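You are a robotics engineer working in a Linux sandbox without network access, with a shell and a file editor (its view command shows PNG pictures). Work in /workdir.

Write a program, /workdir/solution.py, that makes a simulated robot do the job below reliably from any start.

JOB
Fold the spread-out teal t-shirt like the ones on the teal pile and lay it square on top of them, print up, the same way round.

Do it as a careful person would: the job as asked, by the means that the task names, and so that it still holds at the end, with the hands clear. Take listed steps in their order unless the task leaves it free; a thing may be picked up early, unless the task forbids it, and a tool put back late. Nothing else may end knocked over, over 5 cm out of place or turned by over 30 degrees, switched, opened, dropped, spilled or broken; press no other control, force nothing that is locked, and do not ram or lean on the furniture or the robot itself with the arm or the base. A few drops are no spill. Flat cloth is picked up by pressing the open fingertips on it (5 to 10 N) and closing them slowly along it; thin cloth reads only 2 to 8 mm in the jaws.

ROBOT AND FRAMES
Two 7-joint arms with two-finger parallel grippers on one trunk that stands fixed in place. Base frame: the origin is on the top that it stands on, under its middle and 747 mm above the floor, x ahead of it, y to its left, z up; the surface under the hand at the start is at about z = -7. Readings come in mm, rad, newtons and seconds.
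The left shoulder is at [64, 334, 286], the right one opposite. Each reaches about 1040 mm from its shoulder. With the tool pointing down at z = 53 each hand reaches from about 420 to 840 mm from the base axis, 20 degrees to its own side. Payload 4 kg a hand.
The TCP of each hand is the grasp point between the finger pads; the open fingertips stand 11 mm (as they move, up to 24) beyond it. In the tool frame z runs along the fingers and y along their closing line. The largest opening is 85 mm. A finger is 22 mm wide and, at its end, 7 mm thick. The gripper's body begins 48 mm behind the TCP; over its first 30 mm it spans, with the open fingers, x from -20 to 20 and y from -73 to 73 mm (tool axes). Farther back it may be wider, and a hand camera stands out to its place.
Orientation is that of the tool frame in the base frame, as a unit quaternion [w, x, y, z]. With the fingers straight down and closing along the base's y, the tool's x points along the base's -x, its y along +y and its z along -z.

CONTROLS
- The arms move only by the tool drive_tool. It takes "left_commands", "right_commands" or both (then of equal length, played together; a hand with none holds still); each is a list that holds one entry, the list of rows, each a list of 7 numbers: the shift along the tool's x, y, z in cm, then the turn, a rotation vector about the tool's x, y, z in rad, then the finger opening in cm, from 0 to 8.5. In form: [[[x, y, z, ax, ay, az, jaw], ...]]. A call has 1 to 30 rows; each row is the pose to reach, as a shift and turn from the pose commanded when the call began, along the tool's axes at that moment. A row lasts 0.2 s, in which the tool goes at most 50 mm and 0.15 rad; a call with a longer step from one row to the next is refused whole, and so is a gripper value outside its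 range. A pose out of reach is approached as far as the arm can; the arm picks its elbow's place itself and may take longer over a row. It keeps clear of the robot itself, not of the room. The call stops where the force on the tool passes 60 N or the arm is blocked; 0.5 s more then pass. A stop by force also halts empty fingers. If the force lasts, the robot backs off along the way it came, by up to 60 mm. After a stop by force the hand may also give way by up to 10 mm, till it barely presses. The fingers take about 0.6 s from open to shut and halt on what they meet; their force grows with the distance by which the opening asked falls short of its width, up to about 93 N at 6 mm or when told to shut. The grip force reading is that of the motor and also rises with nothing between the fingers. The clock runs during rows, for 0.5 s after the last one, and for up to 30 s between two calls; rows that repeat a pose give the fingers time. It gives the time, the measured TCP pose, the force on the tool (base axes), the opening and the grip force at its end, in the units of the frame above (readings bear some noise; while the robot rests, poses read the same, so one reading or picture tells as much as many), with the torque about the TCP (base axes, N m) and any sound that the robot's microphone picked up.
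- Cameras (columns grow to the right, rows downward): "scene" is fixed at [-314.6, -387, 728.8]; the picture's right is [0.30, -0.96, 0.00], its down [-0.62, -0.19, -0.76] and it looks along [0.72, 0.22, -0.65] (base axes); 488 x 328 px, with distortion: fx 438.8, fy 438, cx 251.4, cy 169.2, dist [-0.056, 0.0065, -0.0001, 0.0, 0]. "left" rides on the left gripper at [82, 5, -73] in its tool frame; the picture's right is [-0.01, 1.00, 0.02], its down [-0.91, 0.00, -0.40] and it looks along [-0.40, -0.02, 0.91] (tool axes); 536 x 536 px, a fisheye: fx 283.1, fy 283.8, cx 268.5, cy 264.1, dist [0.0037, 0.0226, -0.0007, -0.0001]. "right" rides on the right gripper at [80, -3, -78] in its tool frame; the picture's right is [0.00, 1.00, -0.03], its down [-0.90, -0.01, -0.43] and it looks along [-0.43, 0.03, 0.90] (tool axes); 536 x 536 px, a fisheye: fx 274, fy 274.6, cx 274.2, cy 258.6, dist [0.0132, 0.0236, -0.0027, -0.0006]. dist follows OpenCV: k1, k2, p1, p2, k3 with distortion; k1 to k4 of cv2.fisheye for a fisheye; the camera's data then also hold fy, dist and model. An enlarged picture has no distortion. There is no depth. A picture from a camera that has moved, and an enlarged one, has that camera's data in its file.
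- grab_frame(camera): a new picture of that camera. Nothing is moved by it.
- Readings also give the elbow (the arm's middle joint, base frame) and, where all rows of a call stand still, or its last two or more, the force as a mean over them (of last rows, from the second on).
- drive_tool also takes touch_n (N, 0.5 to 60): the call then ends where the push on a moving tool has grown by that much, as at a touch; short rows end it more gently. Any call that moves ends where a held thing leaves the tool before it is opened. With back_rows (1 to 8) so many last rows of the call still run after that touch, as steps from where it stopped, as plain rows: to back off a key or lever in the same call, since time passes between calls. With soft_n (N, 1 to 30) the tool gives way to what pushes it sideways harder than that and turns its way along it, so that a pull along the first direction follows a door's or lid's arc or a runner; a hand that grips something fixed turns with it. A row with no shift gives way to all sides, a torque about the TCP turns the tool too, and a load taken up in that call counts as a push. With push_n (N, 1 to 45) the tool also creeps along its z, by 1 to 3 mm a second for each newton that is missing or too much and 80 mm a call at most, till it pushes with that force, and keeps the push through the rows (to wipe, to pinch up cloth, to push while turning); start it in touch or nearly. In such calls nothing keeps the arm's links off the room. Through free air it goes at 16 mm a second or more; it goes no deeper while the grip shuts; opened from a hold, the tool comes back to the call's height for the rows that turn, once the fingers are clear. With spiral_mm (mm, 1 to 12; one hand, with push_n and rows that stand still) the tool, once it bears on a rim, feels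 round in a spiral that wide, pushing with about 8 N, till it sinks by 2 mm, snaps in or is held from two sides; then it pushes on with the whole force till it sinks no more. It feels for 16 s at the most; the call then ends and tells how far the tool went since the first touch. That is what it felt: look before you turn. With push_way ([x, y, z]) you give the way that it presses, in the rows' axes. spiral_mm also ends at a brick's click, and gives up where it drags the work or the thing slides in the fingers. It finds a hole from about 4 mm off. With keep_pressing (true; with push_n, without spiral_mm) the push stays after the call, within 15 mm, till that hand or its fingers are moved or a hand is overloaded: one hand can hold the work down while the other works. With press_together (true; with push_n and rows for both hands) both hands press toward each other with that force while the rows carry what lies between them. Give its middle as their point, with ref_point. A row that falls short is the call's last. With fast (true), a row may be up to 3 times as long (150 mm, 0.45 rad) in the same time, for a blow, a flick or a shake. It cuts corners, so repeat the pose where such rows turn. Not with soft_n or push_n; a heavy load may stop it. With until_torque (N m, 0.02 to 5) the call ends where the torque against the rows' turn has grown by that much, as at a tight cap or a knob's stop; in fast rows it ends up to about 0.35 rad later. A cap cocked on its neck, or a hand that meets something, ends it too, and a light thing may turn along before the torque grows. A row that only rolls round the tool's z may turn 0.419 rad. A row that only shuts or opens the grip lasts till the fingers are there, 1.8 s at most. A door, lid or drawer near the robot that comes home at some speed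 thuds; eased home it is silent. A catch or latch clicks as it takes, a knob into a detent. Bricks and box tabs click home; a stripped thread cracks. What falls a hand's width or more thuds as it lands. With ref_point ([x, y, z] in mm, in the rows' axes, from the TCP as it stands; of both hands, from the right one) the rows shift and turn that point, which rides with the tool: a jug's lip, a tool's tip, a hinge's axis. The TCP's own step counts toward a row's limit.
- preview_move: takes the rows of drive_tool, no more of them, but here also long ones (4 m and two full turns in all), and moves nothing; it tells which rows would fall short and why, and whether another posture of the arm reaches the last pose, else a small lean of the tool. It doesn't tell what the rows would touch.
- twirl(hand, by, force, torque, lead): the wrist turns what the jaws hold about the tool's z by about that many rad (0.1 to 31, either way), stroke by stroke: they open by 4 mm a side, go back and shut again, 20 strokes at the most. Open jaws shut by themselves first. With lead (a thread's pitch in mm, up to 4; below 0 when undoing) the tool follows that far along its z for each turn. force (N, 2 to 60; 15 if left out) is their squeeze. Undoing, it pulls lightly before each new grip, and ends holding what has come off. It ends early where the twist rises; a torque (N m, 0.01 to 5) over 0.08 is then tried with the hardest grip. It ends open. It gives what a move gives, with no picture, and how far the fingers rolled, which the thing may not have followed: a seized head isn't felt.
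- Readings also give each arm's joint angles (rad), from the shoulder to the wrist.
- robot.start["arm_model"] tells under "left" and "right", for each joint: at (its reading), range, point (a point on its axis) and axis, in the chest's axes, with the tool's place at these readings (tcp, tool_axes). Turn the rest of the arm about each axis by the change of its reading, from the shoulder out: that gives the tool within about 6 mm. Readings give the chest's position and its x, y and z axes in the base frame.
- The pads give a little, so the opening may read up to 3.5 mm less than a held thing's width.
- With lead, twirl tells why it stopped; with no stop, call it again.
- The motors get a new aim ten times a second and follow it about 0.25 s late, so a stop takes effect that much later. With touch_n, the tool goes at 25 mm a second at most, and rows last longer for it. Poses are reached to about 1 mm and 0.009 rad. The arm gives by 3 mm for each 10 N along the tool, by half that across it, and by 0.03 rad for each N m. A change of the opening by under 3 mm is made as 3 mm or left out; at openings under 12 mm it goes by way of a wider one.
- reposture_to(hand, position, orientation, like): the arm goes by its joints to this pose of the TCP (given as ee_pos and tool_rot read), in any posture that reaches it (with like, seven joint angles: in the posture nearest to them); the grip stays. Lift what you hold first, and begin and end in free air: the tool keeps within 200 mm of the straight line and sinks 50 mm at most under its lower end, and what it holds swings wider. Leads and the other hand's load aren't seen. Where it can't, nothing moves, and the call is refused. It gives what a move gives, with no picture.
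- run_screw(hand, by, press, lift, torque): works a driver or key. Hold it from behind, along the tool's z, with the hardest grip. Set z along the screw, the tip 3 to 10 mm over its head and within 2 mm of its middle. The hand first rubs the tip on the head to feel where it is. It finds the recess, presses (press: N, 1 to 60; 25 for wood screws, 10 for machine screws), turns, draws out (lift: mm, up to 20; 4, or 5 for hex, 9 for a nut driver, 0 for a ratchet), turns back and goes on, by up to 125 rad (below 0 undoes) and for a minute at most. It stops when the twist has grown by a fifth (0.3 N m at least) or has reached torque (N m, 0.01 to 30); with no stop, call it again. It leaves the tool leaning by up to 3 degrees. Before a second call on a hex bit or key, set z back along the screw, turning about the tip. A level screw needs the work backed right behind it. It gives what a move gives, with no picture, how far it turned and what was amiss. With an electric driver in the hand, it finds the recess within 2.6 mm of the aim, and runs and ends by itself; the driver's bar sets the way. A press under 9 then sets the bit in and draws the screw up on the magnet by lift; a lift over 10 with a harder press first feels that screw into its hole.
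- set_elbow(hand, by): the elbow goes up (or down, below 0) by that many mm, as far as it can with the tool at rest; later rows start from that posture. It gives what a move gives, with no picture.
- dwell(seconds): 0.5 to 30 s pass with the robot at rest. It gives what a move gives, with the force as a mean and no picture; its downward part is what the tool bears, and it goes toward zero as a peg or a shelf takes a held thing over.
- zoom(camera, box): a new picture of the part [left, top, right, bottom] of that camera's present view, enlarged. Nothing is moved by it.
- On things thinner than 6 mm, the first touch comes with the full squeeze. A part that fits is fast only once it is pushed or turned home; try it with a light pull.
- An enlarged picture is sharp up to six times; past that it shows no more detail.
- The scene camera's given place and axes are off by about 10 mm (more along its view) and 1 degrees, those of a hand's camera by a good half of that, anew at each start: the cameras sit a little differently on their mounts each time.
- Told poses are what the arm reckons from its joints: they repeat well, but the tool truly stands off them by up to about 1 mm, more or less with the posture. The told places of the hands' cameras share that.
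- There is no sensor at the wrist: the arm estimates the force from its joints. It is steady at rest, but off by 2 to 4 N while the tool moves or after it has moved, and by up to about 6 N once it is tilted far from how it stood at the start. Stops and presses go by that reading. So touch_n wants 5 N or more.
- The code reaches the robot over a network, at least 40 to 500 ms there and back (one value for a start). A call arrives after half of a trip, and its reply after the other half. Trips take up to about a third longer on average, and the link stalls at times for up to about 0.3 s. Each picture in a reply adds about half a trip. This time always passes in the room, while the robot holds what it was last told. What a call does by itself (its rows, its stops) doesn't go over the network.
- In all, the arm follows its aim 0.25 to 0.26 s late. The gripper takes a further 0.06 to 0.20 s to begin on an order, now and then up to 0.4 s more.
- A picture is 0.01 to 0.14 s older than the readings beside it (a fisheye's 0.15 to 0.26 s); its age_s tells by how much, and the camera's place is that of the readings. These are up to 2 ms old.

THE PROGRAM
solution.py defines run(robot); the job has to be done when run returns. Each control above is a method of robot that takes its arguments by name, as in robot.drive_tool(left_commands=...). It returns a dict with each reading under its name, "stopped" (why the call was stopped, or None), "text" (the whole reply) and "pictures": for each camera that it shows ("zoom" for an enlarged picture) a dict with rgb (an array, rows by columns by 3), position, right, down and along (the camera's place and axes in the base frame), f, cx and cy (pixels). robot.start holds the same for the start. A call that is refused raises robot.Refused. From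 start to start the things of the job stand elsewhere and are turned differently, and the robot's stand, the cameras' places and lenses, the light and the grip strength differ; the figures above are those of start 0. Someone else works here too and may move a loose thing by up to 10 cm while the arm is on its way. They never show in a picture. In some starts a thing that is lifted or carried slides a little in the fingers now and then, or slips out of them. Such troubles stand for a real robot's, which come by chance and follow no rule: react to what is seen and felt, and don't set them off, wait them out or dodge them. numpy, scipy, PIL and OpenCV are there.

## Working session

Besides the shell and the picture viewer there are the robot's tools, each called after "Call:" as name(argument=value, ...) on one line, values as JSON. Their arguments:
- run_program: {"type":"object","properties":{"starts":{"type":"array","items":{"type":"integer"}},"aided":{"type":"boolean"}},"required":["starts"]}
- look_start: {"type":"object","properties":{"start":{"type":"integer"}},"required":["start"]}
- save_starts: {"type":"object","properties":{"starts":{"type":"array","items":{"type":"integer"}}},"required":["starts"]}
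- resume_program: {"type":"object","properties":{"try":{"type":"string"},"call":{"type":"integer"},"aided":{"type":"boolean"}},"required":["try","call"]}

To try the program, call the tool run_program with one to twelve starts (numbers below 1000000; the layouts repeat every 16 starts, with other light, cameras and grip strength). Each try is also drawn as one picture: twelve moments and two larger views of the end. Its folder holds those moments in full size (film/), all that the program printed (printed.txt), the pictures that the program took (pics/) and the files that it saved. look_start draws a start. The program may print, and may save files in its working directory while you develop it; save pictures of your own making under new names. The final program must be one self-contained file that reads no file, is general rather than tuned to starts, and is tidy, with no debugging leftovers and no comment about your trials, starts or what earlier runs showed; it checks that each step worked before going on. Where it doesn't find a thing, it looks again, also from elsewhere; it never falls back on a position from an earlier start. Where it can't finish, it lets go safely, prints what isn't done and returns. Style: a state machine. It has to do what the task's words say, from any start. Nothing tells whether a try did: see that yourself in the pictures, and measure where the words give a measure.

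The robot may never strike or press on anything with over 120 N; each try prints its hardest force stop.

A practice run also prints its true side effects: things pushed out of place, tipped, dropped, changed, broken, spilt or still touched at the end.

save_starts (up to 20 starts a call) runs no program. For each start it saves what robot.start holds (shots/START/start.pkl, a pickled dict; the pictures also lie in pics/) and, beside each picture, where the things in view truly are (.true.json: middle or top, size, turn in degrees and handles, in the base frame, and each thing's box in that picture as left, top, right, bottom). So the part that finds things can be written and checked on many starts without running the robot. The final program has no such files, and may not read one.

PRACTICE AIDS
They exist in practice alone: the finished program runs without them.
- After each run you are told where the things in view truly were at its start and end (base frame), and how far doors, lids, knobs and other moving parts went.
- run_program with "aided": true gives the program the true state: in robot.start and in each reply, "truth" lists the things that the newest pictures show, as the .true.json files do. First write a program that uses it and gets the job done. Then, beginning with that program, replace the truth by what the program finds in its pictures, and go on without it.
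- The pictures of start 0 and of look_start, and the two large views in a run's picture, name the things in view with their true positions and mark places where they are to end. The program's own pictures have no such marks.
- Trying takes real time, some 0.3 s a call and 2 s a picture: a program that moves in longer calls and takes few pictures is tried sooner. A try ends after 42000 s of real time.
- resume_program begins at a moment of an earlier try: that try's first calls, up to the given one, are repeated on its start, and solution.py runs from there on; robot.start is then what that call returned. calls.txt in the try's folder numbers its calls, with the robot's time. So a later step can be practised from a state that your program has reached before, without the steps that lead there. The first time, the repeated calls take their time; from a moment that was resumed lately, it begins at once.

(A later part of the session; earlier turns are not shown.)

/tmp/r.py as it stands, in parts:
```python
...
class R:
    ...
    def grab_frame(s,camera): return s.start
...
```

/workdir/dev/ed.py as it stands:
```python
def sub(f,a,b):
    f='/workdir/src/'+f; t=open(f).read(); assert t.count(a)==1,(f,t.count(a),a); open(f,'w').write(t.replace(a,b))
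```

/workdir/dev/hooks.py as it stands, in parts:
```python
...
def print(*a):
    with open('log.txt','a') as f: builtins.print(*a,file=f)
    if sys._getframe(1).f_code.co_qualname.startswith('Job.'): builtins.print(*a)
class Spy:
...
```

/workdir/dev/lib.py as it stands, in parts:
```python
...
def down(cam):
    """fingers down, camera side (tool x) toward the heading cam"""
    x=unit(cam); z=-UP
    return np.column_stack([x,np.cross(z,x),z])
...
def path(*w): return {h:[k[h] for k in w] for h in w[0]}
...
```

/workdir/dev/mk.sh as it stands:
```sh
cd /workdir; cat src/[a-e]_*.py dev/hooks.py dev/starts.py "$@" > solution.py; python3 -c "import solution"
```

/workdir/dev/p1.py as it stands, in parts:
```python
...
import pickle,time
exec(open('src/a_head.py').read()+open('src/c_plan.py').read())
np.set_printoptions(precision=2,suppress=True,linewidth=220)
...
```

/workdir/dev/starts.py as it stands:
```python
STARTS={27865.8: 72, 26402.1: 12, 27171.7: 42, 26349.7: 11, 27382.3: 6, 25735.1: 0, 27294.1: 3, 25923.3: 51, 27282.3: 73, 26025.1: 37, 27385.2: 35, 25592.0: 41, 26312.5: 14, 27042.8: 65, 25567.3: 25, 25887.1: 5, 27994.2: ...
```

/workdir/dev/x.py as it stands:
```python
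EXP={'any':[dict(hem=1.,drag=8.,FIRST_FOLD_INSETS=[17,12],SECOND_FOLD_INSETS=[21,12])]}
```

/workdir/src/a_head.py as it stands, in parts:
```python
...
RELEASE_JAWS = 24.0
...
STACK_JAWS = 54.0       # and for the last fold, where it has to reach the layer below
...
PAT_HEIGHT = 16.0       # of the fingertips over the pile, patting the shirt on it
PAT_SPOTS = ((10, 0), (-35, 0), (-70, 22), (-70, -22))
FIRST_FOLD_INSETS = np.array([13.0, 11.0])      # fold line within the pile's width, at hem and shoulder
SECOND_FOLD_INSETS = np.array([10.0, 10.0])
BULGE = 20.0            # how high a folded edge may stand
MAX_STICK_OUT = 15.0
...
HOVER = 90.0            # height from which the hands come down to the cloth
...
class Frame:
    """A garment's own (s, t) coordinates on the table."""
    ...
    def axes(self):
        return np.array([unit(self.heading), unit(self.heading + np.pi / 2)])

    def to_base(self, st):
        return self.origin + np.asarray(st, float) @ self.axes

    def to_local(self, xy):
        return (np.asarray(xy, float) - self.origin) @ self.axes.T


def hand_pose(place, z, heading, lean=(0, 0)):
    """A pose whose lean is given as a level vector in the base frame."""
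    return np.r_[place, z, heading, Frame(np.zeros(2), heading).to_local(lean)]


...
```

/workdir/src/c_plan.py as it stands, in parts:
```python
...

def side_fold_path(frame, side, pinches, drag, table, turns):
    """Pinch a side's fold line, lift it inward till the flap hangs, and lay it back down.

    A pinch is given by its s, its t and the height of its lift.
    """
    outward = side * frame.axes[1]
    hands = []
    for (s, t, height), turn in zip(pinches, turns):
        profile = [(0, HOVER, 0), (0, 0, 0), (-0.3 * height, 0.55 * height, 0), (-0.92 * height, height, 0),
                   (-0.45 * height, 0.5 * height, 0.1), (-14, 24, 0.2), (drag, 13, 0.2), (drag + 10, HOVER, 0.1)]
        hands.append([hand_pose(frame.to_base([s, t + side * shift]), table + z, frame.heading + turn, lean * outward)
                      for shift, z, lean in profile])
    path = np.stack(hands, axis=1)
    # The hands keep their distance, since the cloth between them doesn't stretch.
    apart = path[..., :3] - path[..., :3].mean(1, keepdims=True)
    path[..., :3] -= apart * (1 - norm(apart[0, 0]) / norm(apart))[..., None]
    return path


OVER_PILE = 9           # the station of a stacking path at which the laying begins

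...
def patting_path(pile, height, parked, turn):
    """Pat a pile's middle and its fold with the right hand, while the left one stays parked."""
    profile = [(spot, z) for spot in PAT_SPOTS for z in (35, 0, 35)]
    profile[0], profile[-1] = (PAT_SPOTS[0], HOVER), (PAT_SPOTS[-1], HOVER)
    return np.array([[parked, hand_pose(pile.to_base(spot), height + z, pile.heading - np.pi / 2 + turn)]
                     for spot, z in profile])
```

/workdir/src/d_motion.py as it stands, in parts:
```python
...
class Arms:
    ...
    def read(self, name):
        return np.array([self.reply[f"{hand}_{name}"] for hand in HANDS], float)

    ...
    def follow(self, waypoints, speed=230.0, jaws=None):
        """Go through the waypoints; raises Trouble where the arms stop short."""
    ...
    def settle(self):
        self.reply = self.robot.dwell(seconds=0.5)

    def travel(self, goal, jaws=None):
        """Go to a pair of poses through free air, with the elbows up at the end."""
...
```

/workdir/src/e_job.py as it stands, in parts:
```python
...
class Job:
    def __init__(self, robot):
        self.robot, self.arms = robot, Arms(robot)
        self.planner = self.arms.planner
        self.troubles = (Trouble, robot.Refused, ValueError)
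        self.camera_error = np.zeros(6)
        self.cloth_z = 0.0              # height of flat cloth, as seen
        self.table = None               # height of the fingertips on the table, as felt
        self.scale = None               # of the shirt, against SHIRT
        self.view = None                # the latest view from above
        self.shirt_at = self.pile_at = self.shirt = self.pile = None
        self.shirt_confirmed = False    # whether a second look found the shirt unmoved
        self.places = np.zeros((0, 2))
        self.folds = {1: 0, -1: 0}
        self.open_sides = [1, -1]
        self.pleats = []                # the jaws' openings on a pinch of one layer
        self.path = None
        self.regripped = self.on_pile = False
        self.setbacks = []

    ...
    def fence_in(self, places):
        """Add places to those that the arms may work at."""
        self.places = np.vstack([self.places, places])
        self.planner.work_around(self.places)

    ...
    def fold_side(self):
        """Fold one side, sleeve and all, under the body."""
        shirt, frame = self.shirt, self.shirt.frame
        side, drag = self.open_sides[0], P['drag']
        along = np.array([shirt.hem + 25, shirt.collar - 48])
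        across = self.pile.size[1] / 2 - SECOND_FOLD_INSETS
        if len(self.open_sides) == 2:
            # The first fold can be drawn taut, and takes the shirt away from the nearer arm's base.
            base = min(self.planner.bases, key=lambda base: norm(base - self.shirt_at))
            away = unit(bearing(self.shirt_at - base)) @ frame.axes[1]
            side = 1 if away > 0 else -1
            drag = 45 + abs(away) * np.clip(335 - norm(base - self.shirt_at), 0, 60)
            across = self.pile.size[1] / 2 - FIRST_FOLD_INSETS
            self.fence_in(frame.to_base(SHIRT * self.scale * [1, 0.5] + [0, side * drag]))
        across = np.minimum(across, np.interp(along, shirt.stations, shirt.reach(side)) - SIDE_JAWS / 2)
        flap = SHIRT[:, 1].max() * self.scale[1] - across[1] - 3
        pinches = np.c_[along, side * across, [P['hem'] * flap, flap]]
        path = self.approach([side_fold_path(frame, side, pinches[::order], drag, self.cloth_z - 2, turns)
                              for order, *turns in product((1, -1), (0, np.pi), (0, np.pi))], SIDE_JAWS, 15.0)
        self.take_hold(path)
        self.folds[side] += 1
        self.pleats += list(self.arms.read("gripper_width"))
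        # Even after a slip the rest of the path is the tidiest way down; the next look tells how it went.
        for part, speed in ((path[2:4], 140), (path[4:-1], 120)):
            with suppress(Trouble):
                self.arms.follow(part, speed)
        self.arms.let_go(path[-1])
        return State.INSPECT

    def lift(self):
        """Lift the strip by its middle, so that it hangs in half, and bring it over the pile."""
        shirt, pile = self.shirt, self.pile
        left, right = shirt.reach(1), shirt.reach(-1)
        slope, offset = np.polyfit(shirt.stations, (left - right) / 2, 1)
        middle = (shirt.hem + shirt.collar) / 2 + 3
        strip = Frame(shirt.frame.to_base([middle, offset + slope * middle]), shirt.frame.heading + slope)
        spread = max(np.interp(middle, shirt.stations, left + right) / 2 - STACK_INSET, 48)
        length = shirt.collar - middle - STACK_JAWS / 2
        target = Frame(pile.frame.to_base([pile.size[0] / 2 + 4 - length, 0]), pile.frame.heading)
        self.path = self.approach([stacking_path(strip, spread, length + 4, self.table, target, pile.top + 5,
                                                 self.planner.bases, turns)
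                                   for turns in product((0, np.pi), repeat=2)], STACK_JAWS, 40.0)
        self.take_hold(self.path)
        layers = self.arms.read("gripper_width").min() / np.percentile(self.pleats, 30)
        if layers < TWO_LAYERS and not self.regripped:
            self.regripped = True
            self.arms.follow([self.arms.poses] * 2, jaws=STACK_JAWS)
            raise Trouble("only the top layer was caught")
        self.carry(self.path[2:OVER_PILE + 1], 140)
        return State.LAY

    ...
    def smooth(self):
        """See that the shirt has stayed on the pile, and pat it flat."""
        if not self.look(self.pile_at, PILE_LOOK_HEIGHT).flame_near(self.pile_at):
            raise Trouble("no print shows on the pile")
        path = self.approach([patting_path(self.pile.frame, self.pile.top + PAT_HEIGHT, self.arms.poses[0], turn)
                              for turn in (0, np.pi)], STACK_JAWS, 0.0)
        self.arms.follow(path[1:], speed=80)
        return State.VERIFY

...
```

View /workdir/pics/m.png

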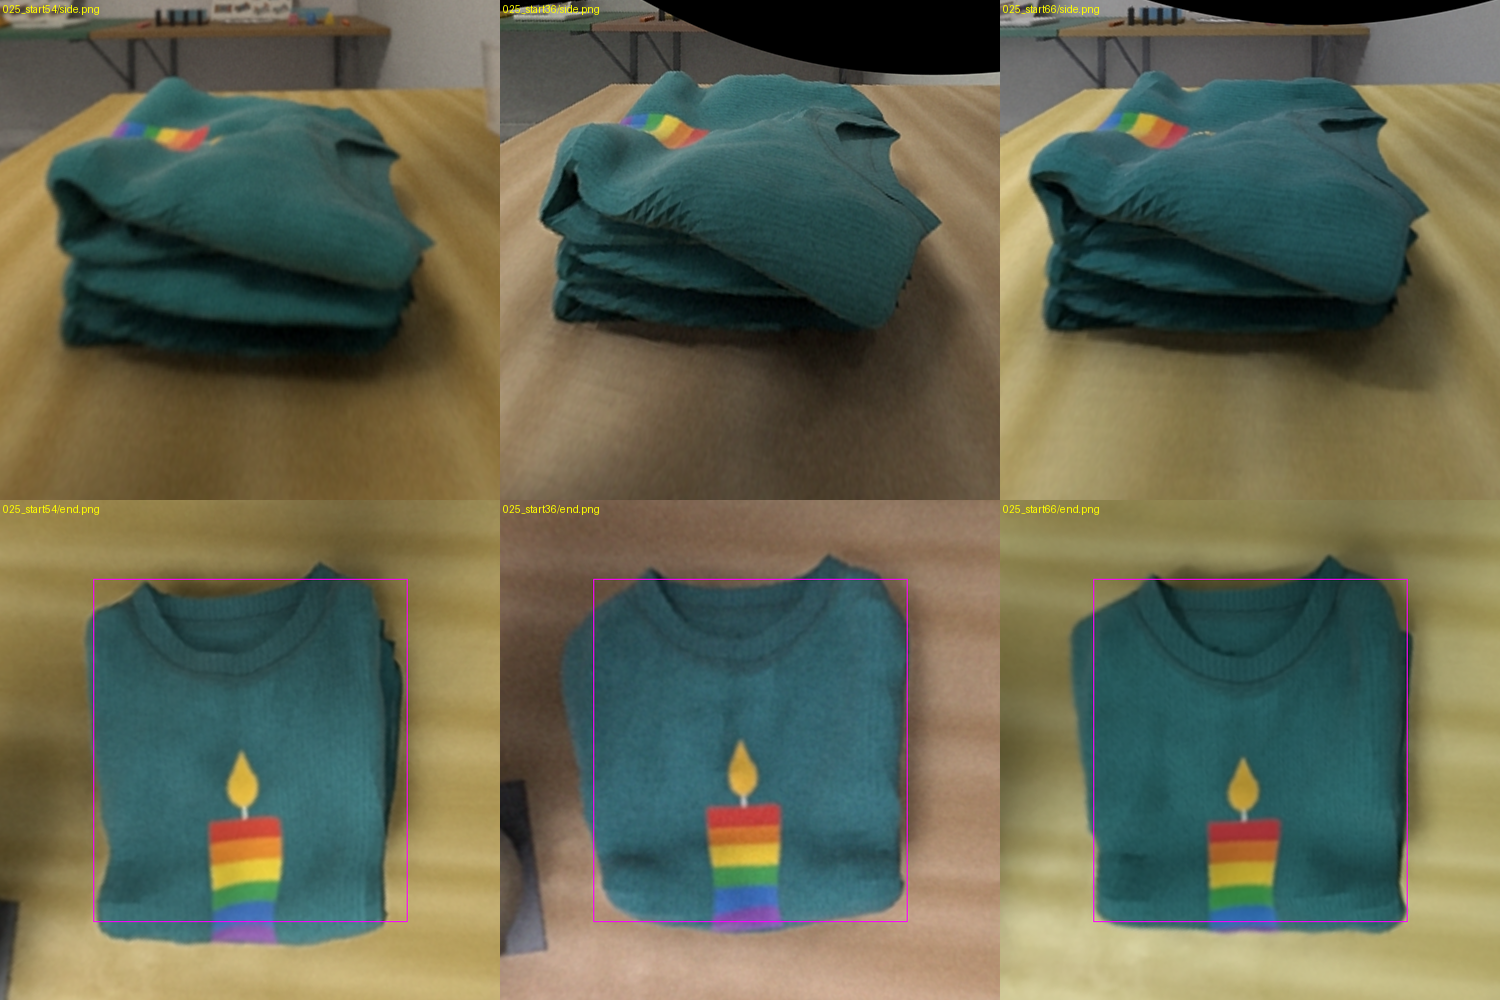

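```bash
cd /workdir && sed -n '/== lay/,/== verify/p' runs/025_start54/log.txt | grep -v "TRUTH\|TPILE" | cut -c1-120; sed -n 66,82p runs/025_start54/calls.txt | cut -c1-120; grep "^PILE\|^CAL" runs/025_start54/log.txt; ls dev
```

```text
== lay after call 67
#69 follow<carry t165.6 r824 [164,-461,79] Fz0.2 w7.1 g12.4 q[1.4,1.3,-0.0,0.3,-0.2,1.3,0.1] | [175,-578,81] Fz1.6 w7.1 
#70 follow<let_go t172.3 r933 [179,-458,138] Fz-2.2 w24.1 g0.1 q[1.3,1.3,-0.0,0.2,-0.2,1.4,0.1] | [189,-574,141] Fz-1.8 
#71 follow<travel t177.2 r938 [209,177,362] Fz0.5 w24.1 g0.0 q[1.0,-0.2,0.2,1.9,0.0,1.5,-0.1] | [222,-468,274] Fz-1.1 w2
PLAN 0.6 0 [[209.89, 175.77, 340.0, -0.8, 0.0, 0.0], [233.98, -512.72, 48.45, -1.45, 0.0, 0.0]] [[0.0, 0.0], [0.02, 0.01
#74 follow<travel t184.1 r943 [209,176,362] Fz0.4 w54.1 g0.0 q[1.0,-0.2,0.2,1.9,0.0,1.5,-0.1] | [233,-512,163] Fz-1.5 w5
PREVIEW every row is in reach
#76 follow<smooth t191.3 r986 [209,177,362] Fz0.4 w54.1 g0.1 q[1.0,-0.2,0.2,1.9,0.0,1.5,-0.1] | [157,-546,107] Fz-0.9 w5
#77 follow<smooth t193.9 r998 [209,176,362] Fz0.5 w54.1 g0.1 q[1.0,-0.2,0.2,1.9,0.0,1.5,-0.1] | [156,-545,162] Fz-0.7 w5
== verify after call 77
66 154.4 s drive_tool
67 160.7 s drive_tool
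68 161.0 s grab_frame
69 165.6 s drive_tool
70 172.3 s drive_tool
71 177.2 s drive_tool
72 178.5 s dwell
73 178.8 s grab_frame
74 184.1 s drive_tool
75 184.4 s preview_move
76 191.3 s drive_tool
77 193.9 s drive_tool
78 198.3 s drive_tool
79 199.7 s dwell
80 200.0 s grab_frame
81 204.6 s drive_tool
82 205.9 s dwell
CAL [ 0.286  3.145  3.519  0.006 -0.002  0.005] 4.850824213989822 [0.981 0.979]
PILE [ 224.057 -513.968] 7.188504146889772 [172.333 161.388] Frame(origin=array([-26.139,   6.749]), heading=np.float64(0.018845229073135406)) 36.73186608151008
PILE [ 219.885 -514.227] 9.782908440071058 [185.326 155.375] Frame(origin=array([-11.021,   2.092]), heading=np.float64(0.017958473904419153)) 66.7673805596634
cam.py
e1.py
e2.py
e3.py
e4.py
e5.py
e6.py
e7.py
ed.py
fake.py
faults.py
fl.py
hooks.py
lg.sh
lib.py
mk.sh
mkstarts.py
mont.py
outline.py
p1.py
pr.py
pr2.py
pr3.py
pr4.py
probe.py
pw.py
q2.py
replay.py
sf.py
sheet.py
sig.py
st.py
starts.py
v1.py
v2.py
v3.py
v4.py
x.py
```

```bash
cd /workdir && cat > dev/x2.py <<'E'
EXP={}
def run(robot):
    job=Job(Spy(robot)); a=job.arms
    def truth(tag):
        t=robot.grab_frame(camera='right')['truth']
        s=[x for x in t if x['name']=='teal t-shirt'][0]; p=max((x for x in t if x['name'].startswith('folded')),key=lambda x:x['centre'][2])
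        fr=Frame(np.array(p['centre'][:2],float),np.radians(p['yaw']+90))
        builtins.print(tag,'top',s['top_z']-p['centre'][2]-10,'mid',fr.to_local(s['centre'][:2]).round(),s['centre'][2]-p['centre'][2]-10,'size',s.get('size'),'pile',p['centre'],p['yaw'])
        return fr,p['centre'][2]+9
    fr,top=truth('before')
    job.fence_in(np.vstack([fr.to_base([[150,150],[-150,150],[150,-150],[-150,-150]]),[[400,100],[50,100]]]))
    P=lambda s,t,z,turn=0:np.array([a.poses[0],hand_pose(fr.to_base([s,t]),top+z,fr.heading-np.pi/2+turn)])
    a.travel(P(0,0,100),jaws=24.)
    for tag,jaw,spots in (('corners',24,[(-66,48,14),(-66,-48,14)]),('middle',54,[(10,0,16),(-35,0,16)]),('old',54,[(-70,22,16),(-70,-22,16)]),('deep',24,[(-66,48,6),(-66,-48,6)])):
        a.follow([P(s,t,z+d) for s,t,z in spots for d in (42,0,42)],speed=80,jaws=jaw); a.follow([P(0,40,200)]); a.settle(); truth(tag)
E
sh dev/mk.sh dev/x2.py
```

```text
(no output)
```

Call:
resume_program(try="025_start54", call=73, aided=true)

```text
start 54: the program crashed; ended at 190 s after 3 calls; force stops 0; side effects: none; picture: runs/026_start54/film.png
truly, at the start (base frame, mm): teal t-shirt middle [274.0, -159.0, 0.0], its own corners (two of the hem, then the upper outer ends) [[60.0, -85.0, 0.0], [141.0, -342.0, 2.0], [421.0, -331.0, 1.0], [295.0, 67.0, 1.0]], the middle of its top edge [428.0, -110.0, 0.0], 100% lying open; spray bottle middle [591.0, -521.0, 133.0], turned -153.0 degrees; folded teal t-shirt middle [225.0, -512.0, 28.0], turned -83.0 degrees; folded teal t-shirt middle [223.0, -522.0, 8.0], turned -86.0 degrees; large beaker middle [518.0, -667.0, 47.0], turned 110.0 degrees
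truly, at the end (base frame, mm): teal t-shirt middle [212.0, -514.0, 58.0], its own corners (two of the hem, then the upper outer ends) [[276.0, -501.0, 47.0], [263.0, -523.0, 60.0], [227.0, -498.0, 64.0], [232.0, -550.0, 64.0]], the middle of its top edge [303.0, -497.0, 40.0], 25% lying open; folded teal t-shirt middle [225.0, -512.0, 28.0], turned -83.0 degrees; folded teal t-shirt middle [223.0, -522.0, 8.0], turned -86.0 degrees; large beaker middle [518.0, -667.0, 47.0], turned 110.0 degrees; spray bottle middle [591.0, -521.0, 133.0], turned -153.0 degrees
before top 50.0 mid [-13.  -0.] 20.0 size None pile [225.0, -512.0, 28.0] -83.0
Traceback (most recent call last):
  File "solution.py", line 1270, in run
    a.follow([P(s,t,z+d) for s,t,z in spots for d in (42,0,42)],speed=80,jaws=jaw); a.follow([P(0,40,200)]); a.settle(); truth(tag)
    ~~~~~~~~^^^^^^^^^^^^^^^^^^^^^^^^^^^^^^^^^^^^^^^^^^^^^^^^^^^^^^^^^^^^^^^^^^^^^^
  File "solution.py", line 744, in follow
    raise Trouble(self.reply["stopped"] or "a pose was out of reach")
<run_path>.Trouble: a pose was out of reach
```

```bash
cd /workdir && sed -i 's/a.follow(\[P(s,t,z+d) for s,t,z in spots for d in (42,0,42)\],/a.follow(job.planner.relax([P(s,t,z+d) for s,t,z in spots for d in (42,0,42)],10.)[0],/' dev/x2.py; sh dev/mk.sh dev/x2.py; tail -3 runs/026_start54/log.txt | cut -c1-250
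```

```text
#1 follow<travel t184.0 r4 [209,176,362] Fz0.5 w24.1 g0.0 q[1.0,-0.2,0.2,1.9,0.0,1.5,-0.1] | [226,-512,159] Fz-0.6 w24.1 g0.2 q[-0.4,0.1,0.5,2.3,-0.1,0.7,-0.5]
#2 follow<run t190.0 r8 [209,176,362] Fz0.6 w24.1 g0.1 q[1.0,-0.2,0.2,1.9,0.0,1.5,-0.1] | [166,-478,123] Fz0.2 w24.1 g0.1 q[-2.1,0.5,-1.5,2.5,0.8,0.7,-1.4]
   !! right hand out of reach, approached as far as the arm can: row 6 (row 6: joint 4 at its end (1 is at the shoulder); short by 16.0 mm and 0.0 rad)
```

Call:
resume_program(try="025_start54", call=73, aided=true)

```text
start 54: the program ran to its end; ended at 223 s after 18 calls; force stops 0; side effects: none; picture: runs/027_start54/film.png
truly, at the start (base frame, mm): teal t-shirt middle [274.0, -159.0, 0.0], its own corners (two of the hem, then the upper outer ends) [[60.0, -85.0, 0.0], [141.0, -342.0, 2.0], [421.0, -331.0, 1.0], [295.0, 67.0, 1.0]], the middle of its top edge [428.0, -110.0, 0.0], 100% lying open; spray bottle middle [591.0, -521.0, 133.0], turned -153.0 degrees; folded teal t-shirt middle [225.0, -512.0, 28.0], turned -83.0 degrees; folded teal t-shirt middle [223.0, -522.0, 8.0], turned -86.0 degrees; large beaker middle [518.0, -667.0, 47.0], turned 110.0 degrees
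truly, at the end (base frame, mm): teal t-shirt middle [207.0, -512.0, 54.0], its own corners (two of the hem, then the upper outer ends) [[276.0, -497.0, 46.0], [262.0, -522.0, 57.0], [226.0, -497.0, 58.0], [230.0, -548.0, 62.0]], the middle of its top edge [301.0, -496.0, 40.0], 27% lying open; folded teal t-shirt middle [225.0, -512.0, 28.0], turned -83.0 degrees; folded teal t-shirt middle [223.0, -522.0, 8.0], turned -86.0 degrees; spray bottle middle [591.0, -521.0, 133.0], turned -153.0 degrees; large beaker middle [518.0, -667.0, 47.0], turned 110.0 degrees
before top 50.0 mid [-13.  -0.] 20.0 size None pile [225.0, -512.0, 28.0] -83.0
corners top 43.0 mid [-15.  -0.] 19.0 size None pile [225.0, -512.0, 28.0] -83.0
middle top 39.0 mid [-15.   1.] 17.0 size None pile [225.0, -512.0, 28.0] -83.0
old top 39.0 mid [-15.   1.] 17.0 size None pile [225.0, -512.0, 28.0] -83.0
deep top 39.0 mid [-18.   2.] 16.0 size None pile [225.0, -512.0, 28.0] -83.0
```

```bash
cd /workdir && python3 - <<'E'
s=open('dev/x2.py').read(); a=s.index("(('corners'"); b=s.index(":\n",a)
s=s[:a]+"(('mid',24,[(20,0,15),(-22,0,15)]),('corners',24,[(-64,48,15),(-64,-48,15)]),('foldmid',24,[(-64,0,15)]),('flanks',24,[(0,36,15),(0,-36,15)]),('again',24,[(-64,48,15),(-64,-48,15)]))"+s[b:]
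open('dev/x2.py','w').write(s)
E
sh dev/mk.sh dev/x2.py
```

```text
(no output)
```

Call:
resume_program(try="025_start54", call=73, aided=true)

```text
start 54: the program ran to its end; ended at 230 s after 22 calls; force stops 0; side effects: none; picture: runs/028_start54/film.png
truly, at the start (base frame, mm): teal t-shirt middle [274.0, -159.0, 0.0], its own corners (two of the hem, then the upper outer ends) [[60.0, -85.0, 0.0], [141.0, -342.0, 2.0], [421.0, -331.0, 1.0], [295.0, 67.0, 1.0]], the middle of its top edge [428.0, -110.0, 0.0], 100% lying open; spray bottle middle [591.0, -521.0, 133.0], turned -153.0 degrees; folded teal t-shirt middle [225.0, -512.0, 28.0], turned -83.0 degrees; folded teal t-shirt middle [223.0, -522.0, 8.0], turned -86.0 degrees; large beaker middle [518.0, -667.0, 47.0], turned 110.0 degrees
truly, at the end (base frame, mm): teal t-shirt middle [209.0, -512.0, 53.0], its own corners (two of the hem, then the upper outer ends) [[278.0, -497.0, 45.0], [265.0, -521.0, 54.0], [228.0, -497.0, 57.0], [233.0, -548.0, 58.0]], the middle of its top edge [304.0, -493.0, 40.0], 28% lying open; folded teal t-shirt middle [225.0, -512.0, 28.0], turned -83.0 degrees; folded teal t-shirt middle [223.0, -522.0, 8.0], turned -86.0 degrees; spray bottle middle [591.0, -521.0, 133.0], turned -153.0 degrees; large beaker middle [518.0, -667.0, 47.0], turned 110.0 degrees
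before top 50.0 mid [-13.  -0.] 20.0 size None pile [225.0, -512.0, 28.0] -83.0
mid top 49.0 mid [-13.   1.] 18.0 size None pile [225.0, -512.0, 28.0] -83.0
corners top 43.0 mid [-14.   1.] 17.0 size None pile [225.0, -512.0, 28.0] -83.0
foldmid top 41.0 mid [-15.   1.] 16.0 size None pile [225.0, -512.0, 28.0] -83.0
flanks top 40.0 mid [-15.   2.] 16.0 size None pile [225.0, -512.0, 28.0] -83.0
again top 35.0 mid [-16.   2.] 15.0 size None pile [225.0, -512.0, 28.0] -83.0
```

```bash
cd /workdir && cat > /tmp/e.py <<'E'
import sys; sys.path.insert(0,'dev')
from ed import sub
s=open('src/c_plan.py').read(); a=s.index('def side_fold_path'); b=s.index('OVER_PILE = ')
open('src/c_plan.py','w').write(s[:a]+'''def side_fold_path(frame, side, pinches, flap, drag, table, turns):
    """Pinch a side's fold line, lift it inward till the flap hangs, and lay it back down."""
    outward = side * frame.axes[1]
    # Each station: shift outward, height and lean outward.
    profile = [(0, HOVER, 0), (0, 0, 0), (-0.3 * flap, 0.55 * flap, 0), (-0.92 * flap, flap, 0),
               (-0.45 * flap, 0.5 * flap, 0.1), (-14, 24, 0.2), (drag, 13, 0.2), (drag + 10, HOVER, 0.1)]
    return np.array([[hand_pose(place + shift * outward, table + z, frame.heading + turn, lean * outward)
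                      for place, turn in zip(frame.to_base(pinches), turns)] for shift, z, lean in profile])


'''+s[b:])
sub('c_plan.py','''for spot in PAT_SPOTS for z in (35, 0, 35)]''','''for spot in 2 * PAT_SPOTS for z in (40, 0, 40)]''')
sub('c_plan.py','''Pat a pile's middle and its fold with the right hand, while''','''Pat a pile's middle and its fold twice over with the right hand, while''')
sub('a_head.py','''PAT_SPOTS = ((10, 0), (-35, 0), (-70, 22), (-70, -22))
FIRST_FOLD_INSETS = np.array([13.0, 11.0])      # fold line within the pile's width, at hem and shoulder
SECOND_FOLD_INSETS = np.array([10.0, 10.0])
''','''PAT_SPOTS = ((18, 0), (-22, 0), (-64, 46), (-64, -46), (-64, 0))
# How far a side's fold line lies within the pile's width, at hem and shoulder; the fold rolls out by about that.
FIRST_FOLD_INSETS = np.array([16.0, 13.0])
SECOND_FOLD_INSETS = np.array([19.0, 11.0])
FIRST_FOLD_DRAG = 45.0  # how far a fold is drawn outward to pull its flap straight
SECOND_FOLD_DRAG = 10.0
''')
sub('e_job.py',"P['drag']","SECOND_FOLD_DRAG")
sub('e_job.py',"drag = 45 + abs","drag = FIRST_FOLD_DRAG + abs")
sub('e_job.py',"side = 1 if away > 0 else -1","side = self.first_side = 1 if away > 0 else -1")
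sub('e_job.py',"        self.open_sides = [1, -1]\n","        self.open_sides, self.first_side = [1, -1], 0\n")
sub('e_job.py',"np.c_[along, side * across, [P['hem'] * flap, flap]]","np.c_[along, side * across]")
sub('e_job.py',"pinches[::order], drag,","pinches[::order], flap, drag,")
sub('e_job.py',"""        target = Frame(pile.frame.to_base([pile.size[0] / 2 + 4 - length, 0]), pile.frame.heading)
""","""        # The side that was folded first has its sleeve outermost, and spreads a little more.
        target = Frame(pile.frame.to_base([pile.size[0] / 2 + 4 - length, -2 * self.first_side]), pile.frame.heading)
""")
sub('e_job.py',"for turn in (0, np.pi)], STACK_JAWS, 0.0)","for turn in (0, np.pi)], RELEASE_JAWS, 0.0)")
sub('e_job.py','"""See that the shirt has stayed on the pile, and pat it flat."""','"""See that the print lies on top, and pat the shirt flat."""')
E
python3 /tmp/e.py; echo "EXP={}" > dev/x.py; sh dev/mk.sh dev/x.py
```

```text
(no output)
```

Call:
run_program(starts=[76,77,78,79,80,81,82,83,84,85,87,90], aided=true)

```text
start 76: the program ran to its end; ended at 199 s after 88 calls; force stops 0; side effects: none; picture: runs/029_start76/film.png
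truly, at the start (base frame, mm): teal t-shirt middle [276.0, -145.0, -4.0], its own corners (two of the hem, then the upper outer ends) [[64.0, -224.0, -4.0], [289.0, -371.0, -2.0], [499.0, -187.0, -3.0], [149.0, 42.0, -3.0]], the middle of its top edge [364.0, -11.0, -4.0], 100% lying open; folded teal t-shirt middle [414.0, -492.0, 24.0], turned -55.0 degrees; folded teal t-shirt middle [417.0, -501.0, 4.0], turned -57.0 degrees; spray bottle middle [728.0, -321.0, 129.0], turned 85.0 degrees
truly, at the end (base frame, mm): teal t-shirt middle [408.0, -497.0, 48.0], its own corners (two of the hem, then the upper outer ends) [[456.0, -456.0, 46.0], [474.0, -456.0, 41.0], [400.0, -434.0, 53.0], [453.0, -522.0, 48.0]], the middle of its top edge [477.0, -450.0, 39.0], 24% lying open; folded teal t-shirt middle [414.0, -492.0, 24.0], turned -55.0 degrees; folded teal t-shirt middle [417.0, -501.0, 4.0], turned -57.0 degrees; spray bottle middle [728.0, -321.0, 129.0], turned 85.0 degrees
The shirt lies folded on the pile.

start 77: the program ran to its end; ended at 222 s after 88 calls; force stops 0; side effects: none; picture: runs/029_start77/film.png
truly, at the start (base frame, mm): teal t-shirt middle [296.0, -75.0, -5.0], its own corners (two of the hem, then the upper outer ends) [[91.0, 21.0, -5.0], [144.0, -243.0, -3.0], [423.0, -263.0, -4.0], [341.0, 147.0, -4.0]], the middle of its top edge [454.0, -44.0, -5.0], 100% lying open; spray bottle middle [606.0, -508.0, 128.0], turned 168.0 degrees; folded teal t-shirt middle [242.0, -472.0, 23.0], turned -84.0 degrees; folded teal t-shirt middle [239.0, -481.0, 3.0], turned -87.0 degrees
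truly, at the end (base frame, mm): teal t-shirt middle [229.0, -475.0, 45.0], its own corners (two of the hem, then the upper outer ends) [[300.0, -441.0, 40.0], [305.0, -504.0, 47.0], [264.0, -439.0, 49.0], [264.0, -490.0, 42.0]], the middle of its top edge [319.0, -465.0, 37.0], 29% lying open; folded teal t-shirt middle [242.0, -472.0, 23.0], turned -84.0 degrees; folded teal t-shirt middle [239.0, -481.0, 3.0], turned -87.0 degrees; spray bottle middle [606.0, -508.0, 128.0], turned 168.0 degrees
The shirt lies folded on the pile.

start 78: the program ran to its end; ended at 294 s after 126 calls; force stops 0; side effects: none; picture: runs/029_start78/film.png
truly, at the start (base frame, mm): teal t-shirt middle [225.0, -115.0, -6.0], its own corners (two of the hem, then the upper outer ends) [[5.0, -169.0, -7.0], [212.0, -341.0, -4.0], [441.0, -181.0, -6.0], [120.0, 86.0, -6.0]], the middle of its top edge [327.0, 9.0, -7.0], 100% lying open; folded teal t-shirt middle [390.0, -467.0, 21.0], turned -56.0 degrees; folded teal t-shirt middle [393.0, -476.0, 1.0], turned -59.0 degrees
truly, at the end (base frame, mm): teal t-shirt middle [389.0, -475.0, 46.0], its own corners (two of the hem, then the upper outer ends) [[418.0, -398.0, 33.0], [460.0, -467.0, 39.0], [412.0, -431.0, 42.0], [416.0, -477.0, 54.0]], the middle of its top edge [451.0, -407.0, 34.0], 29% lying open; folded teal t-shirt middle [390.0, -467.0, 21.0], turned -56.0 degrees; folded teal t-shirt middle [393.0, -476.0, 1.0], turned -59.0 degrees
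LIFT: only the top layer was caught
The shirt lies folded on the pile.

start 79: the program ran to its end; ended at 216 s after 89 calls; force stops 0; side effects: none; picture: runs/029_start79/film.png
truly, at the start (base frame, mm): teal t-shirt middle [246.0, -94.0, -1.0], its own corners (two of the hem, then the upper outer ends) [[90.0, 70.0, -2.0], [44.0, -195.0, 1.0], [297.0, -315.0, -1.0], [368.0, 97.0, -1.0]], the middle of its top edge [405.0, -122.0, -2.0], 100% lying open; folded teal t-shirt middle [248.0, -488.0, 26.0], turned -78.0 degrees; folded teal t-shirt middle [247.0, -498.0, 6.0], turned -81.0 degrees
truly, at the end (base frame, mm): teal t-shirt middle [233.0, -493.0, 51.0], its own corners (two of the hem, then the upper outer ends) [[297.0, -454.0, 44.0], [297.0, -498.0, 46.0], [265.0, -449.0, 56.0], [275.0, -522.0, 47.0]], the middle of its top edge [324.0, -465.0, 38.0], 29% lying open; folded teal t-shirt middle [248.0, -488.0, 26.0], turned -78.0 degrees; folded teal t-shirt middle [247.0, -498.0, 6.0], turned -81.0 degrees
The shirt lies folded on the pile.

start 80: the program ran to its end; ended at 226 s after 89 calls; force stops 0; side effects: none; picture: runs/029_start80/film.png
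truly, at the start (base frame, mm): teal t-shirt middle [250.0, -95.0, -4.0], its own corners (two of the hem, then the upper outer ends) [[103.0, 78.0, -5.0], [42.0, -184.0, -2.0], [288.0, -318.0, -4.0], [383.0, 89.0, -4.0]], the middle of its top edge [407.0, -131.0, -5.0], 100% lying open; folded teal t-shirt middle [221.0, -523.0, 23.0], turned -83.0 degrees; folded teal t-shirt middle [219.0, -533.0, 3.0], turned -85.0 degrees
truly, at the end (base frame, mm): teal t-shirt middle [216.0, -527.0, 47.0], its own corners (two of the hem, then the upper outer ends) [[272.0, -519.0, 38.0], [285.0, -535.0, 38.0], [236.0, -483.0, 50.0], [257.0, -576.0, 38.0]], the middle of its top edge [304.0, -511.0, 35.0], 25% lying open; folded teal t-shirt middle [221.0, -523.0, 23.0], turned -83.0 degrees; folded teal t-shirt middle [219.0, -533.0, 3.0], turned -85.0 degrees
The shirt lies folded on the pile.

start 81: the program ran to its end; ended at 211 s after 88 calls; force stops 0; side effects: none; picture: runs/029_start81/film.png
truly, at the start (base frame, mm): teal t-shirt middle [274.0, -96.0, -5.0], its own corners (two of the hem, then the upper outer ends) [[58.0, -164.0, -6.0], [276.0, -322.0, -3.0], [495.0, -148.0, -5.0], [157.0, 98.0, -5.0]], the middle of its top edge [369.0, 34.0, -6.0], 100% lying open; folded teal t-shirt middle [384.0, -491.0, 22.0], turned -58.0 degrees; folded teal t-shirt middle [386.0, -500.0, 2.0], turned -61.0 degrees; pigment bottle middle [497.0, -756.0, 44.0], turned -65.0 degrees
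truly, at the end (base frame, mm): teal t-shirt middle [380.0, -492.0, 45.0], its own corners (two of the hem, then the upper outer ends) [[416.0, -441.0, 45.0], [456.0, -470.0, 42.0], [393.0, -454.0, 42.0], [422.0, -503.0, 46.0]], the middle of its top edge [455.0, -445.0, 34.0], 27% lying open; folded teal t-shirt middle [384.0, -491.0, 22.0], turned -58.0 degrees; folded teal t-shirt middle [386.0, -500.0, 2.0], turned -61.0 degrees; pigment bottle middle [497.0, -756.0, 44.0], turned -65.0 degrees
The shirt lies folded on the pile.

start 82: the program ran to its end; ended at 233 s after 95 calls; force stops 0; side effects: none; picture: runs/029_start82/film.png
truly, at the start (base frame, mm): teal t-shirt middle [253.0, -138.0, 2.0], its own corners (two of the hem, then the upper outer ends) [[100.0, 29.0, 2.0], [48.0, -235.0, 4.0], [298.0, -360.0, 2.0], [379.0, 50.0, 2.0]], the middle of its top edge [411.0, -170.0, 1.0], 100% lying open; folded teal t-shirt middle [204.0, -535.0, 30.0], turned -84.0 degrees; large beaker middle [286.0, 265.0, 48.0], turned -61.0 degrees; folded teal t-shirt middle [202.0, -545.0, 9.0], turned -86.0 degrees
truly, at the end (base frame, mm): teal t-shirt middle [192.0, -537.0, 52.0], its own corners (two of the hem, then the upper outer ends) [[258.0, -474.0, 45.0], [276.0, -562.0, 46.0], [220.0, -490.0, 56.0], [226.0, -549.0, 45.0]], the middle of its top edge [281.0, -523.0, 41.0], 28% lying open; folded teal t-shirt middle [204.0, -535.0, 30.0], turned -84.0 degrees; folded teal t-shirt middle [202.0, -545.0, 9.0], turned -86.0 degrees
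The shirt lies folded on the pile.

start 83: the program ran to its end; ended at 200 s after 90 calls; force stops 0; side effects: none; picture: runs/029_start83/film.png
truly, at the start (base frame, mm): teal t-shirt middle [274.0, -64.0, -4.0], its own corners (two of the hem, then the upper outer ends) [[68.0, 30.0, -5.0], [125.0, -233.0, -2.0], [404.0, -249.0, -4.0], [316.0, 159.0, -4.0]], the middle of its top edge [431.0, -30.0, -5.0], 100% lying open; folded teal t-shirt middle [264.0, -435.0, 23.0], turned -79.0 degrees; kitchen roll middle [569.0, -601.0, 108.0], turned -107.0 degrees; folded teal t-shirt middle [263.0, -445.0, 3.0], turned -81.0 degrees
truly, at the end (base frame, mm): teal t-shirt middle [254.0, -439.0, 46.0], its own corners (two of the hem, then the upper outer ends) [[315.0, -409.0, 39.0], [330.0, -451.0, 38.0], [273.0, -381.0, 54.0], [292.0, -448.0, 42.0]], the middle of its top edge [340.0, -414.0, 35.0], 28% lying open; folded teal t-shirt middle [264.0, -435.0, 23.0], turned -79.0 degrees; folded teal t-shirt middle [263.0, -445.0, 3.0], turned -81.0 degrees; kitchen roll middle [569.0, -601.0, 108.0], turned -107.0 degrees
The shirt lies folded on the pile.

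start 84: the program ran to its end; ended at 208 s after 90 calls; force stops 0; side effects: none; picture: runs/029_start84/film.png
truly, at the start (base frame, mm): teal t-shirt middle [238.0, -142.0, 1.0], its own corners (two of the hem, then the upper outer ends) [[123.0, 52.0, 0.0], [18.0, -196.0, 3.0], [238.0, -369.0, 1.0], [400.0, 17.0, 1.0]], the middle of its top edge [387.0, -205.0, 0.0], 100% lying open; large beaker middle [371.0, -687.0, 47.0], turned 26.0 degrees; folded teal t-shirt middle [110.0, -519.0, 28.0], turned -98.0 degrees; folded teal t-shirt middle [105.0, -527.0, 8.0], turned -101.0 degrees
truly, at the end (base frame, mm): teal t-shirt middle [99.0, -517.0, 51.0], its own corners (two of the hem, then the upper outer ends) [[185.0, -486.0, 45.0], [171.0, -550.0, 51.0], [138.0, -472.0, 60.0], [129.0, -549.0, 49.0]], the middle of its top edge [183.0, -529.0, 43.0], 26% lying open; folded teal t-shirt middle [110.0, -519.0, 28.0], turned -98.0 degrees; folded teal t-shirt middle [105.0, -527.0, 8.0], turned -101.0 degrees; large beaker middle [371.0, -687.0, 47.0], turned 26.0 degrees
The shirt lies folded on the pile.

start 85: the program ran to its end; ended at 219 s after 96 calls; force stops 0; side effects: none; picture: runs/029_start85/film.png
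truly, at the start (base frame, mm): teal t-shirt middle [245.0, -82.0, 2.0], its own corners (two of the hem, then the upper outer ends) [[30.0, -153.0, 1.0], [251.0, -308.0, 4.0], [466.0, -130.0, 3.0], [124.0, 110.0, 3.0]], the middle of its top edge [337.0, 50.0, 1.0], 100% lying open; folded teal t-shirt middle [417.0, -434.0, 30.0], turned -49.0 degrees; folded teal t-shirt middle [420.0, -443.0, 9.0], turned -51.0 degrees; kitchen roll middle [758.0, -464.0, 114.0], turned 115.0 degrees; spray bottle middle [696.0, -287.0, 134.0], turned 105.0 degrees
truly, at the end (base frame, mm): teal t-shirt middle [414.0, -440.0, 53.0], its own corners (two of the hem, then the upper outer ends) [[461.0, -398.0, 52.0], [475.0, -400.0, 59.0], [422.0, -402.0, 48.0], [462.0, -453.0, 53.0]], the middle of its top edge [485.0, -388.0, 47.0], 24% lying open; folded teal t-shirt middle [417.0, -434.0, 30.0], turned -49.0 degrees; folded teal t-shirt middle [420.0, -443.0, 9.0], turned -51.0 degrees; spray bottle middle [696.0, -287.0, 134.0], turned 105.0 degrees; kitchen roll middle [758.0, -464.0, 114.0], turned 115.0 degrees
The shirt lies folded on the pile.

start 87: the program ran to its end; ended at 208 s after 86 calls; force stops 0; side effects: none; picture: runs/029_start87/film.png
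truly, at the start (base frame, mm): teal t-shirt middle [282.0, -148.0, -3.0], its own corners (two of the hem, then the upper outer ends) [[122.0, 12.0, -3.0], [82.0, -255.0, -1.0], [338.0, -368.0, -2.0], [399.0, 46.0, -2.0]], the middle of its top edge [441.0, -172.0, -3.0], 100% lying open; folded teal t-shirt middle [203.0, -534.0, 25.0], turned -84.0 degrees; folded teal t-shirt middle [201.0, -543.0, 5.0], turned -87.0 degrees
truly, at the end (base frame, mm): teal t-shirt middle [191.0, -535.0, 49.0], its own corners (two of the hem, then the upper outer ends) [[263.0, -518.0, 42.0], [257.0, -560.0, 42.0], [221.0, -494.0, 60.0], [225.0, -541.0, 43.0]], the middle of its top edge [283.0, -515.0, 37.0], 29% lying open; folded teal t-shirt middle [203.0, -534.0, 25.0], turned -84.0 degrees; folded teal t-shirt middle [201.0, -543.0, 5.0], turned -87.0 degrees; large beaker middle [148.0, -831.0, 44.0], turned 11.0 degrees
The shirt lies folded on the pile.

start 90: the program ran to its end; ended at 257 s after 95 calls; force stops 0; side effects: none; picture: runs/029_start90/film.png
truly, at the start (base frame, mm): teal t-shirt middle [294.0, 199.0, -3.0], its own corners (two of the hem, then the upper outer ends) [[155.0, 378.0, -3.0], [83.0, 119.0, -1.0], [322.0, -26.0, -2.0], [435.0, 376.0, -2.0]], the middle of its top edge [449.0, 155.0, -3.0], 100% lying open; folded teal t-shirt middle [100.0, -168.0, 25.0], turned -102.0 degrees; folded teal t-shirt middle [95.0, -176.0, 5.0], turned -105.0 degrees
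truly, at the end (base frame, mm): teal t-shirt middle [98.0, -168.0, 47.0], its own corners (two of the hem, then the upper outer ends) [[182.0, -142.0, 41.0], [175.0, -205.0, 40.0], [139.0, -157.0, 44.0], [143.0, -206.0, 49.0]], the middle of its top edge [174.0, -189.0, 40.0], 27% lying open; folded teal t-shirt middle [100.0, -168.0, 25.0], turned -102.0 degrees; folded teal t-shirt middle [95.0, -176.0, 5.0], turned -105.0 degrees
The shirt lies folded on the pile.
```

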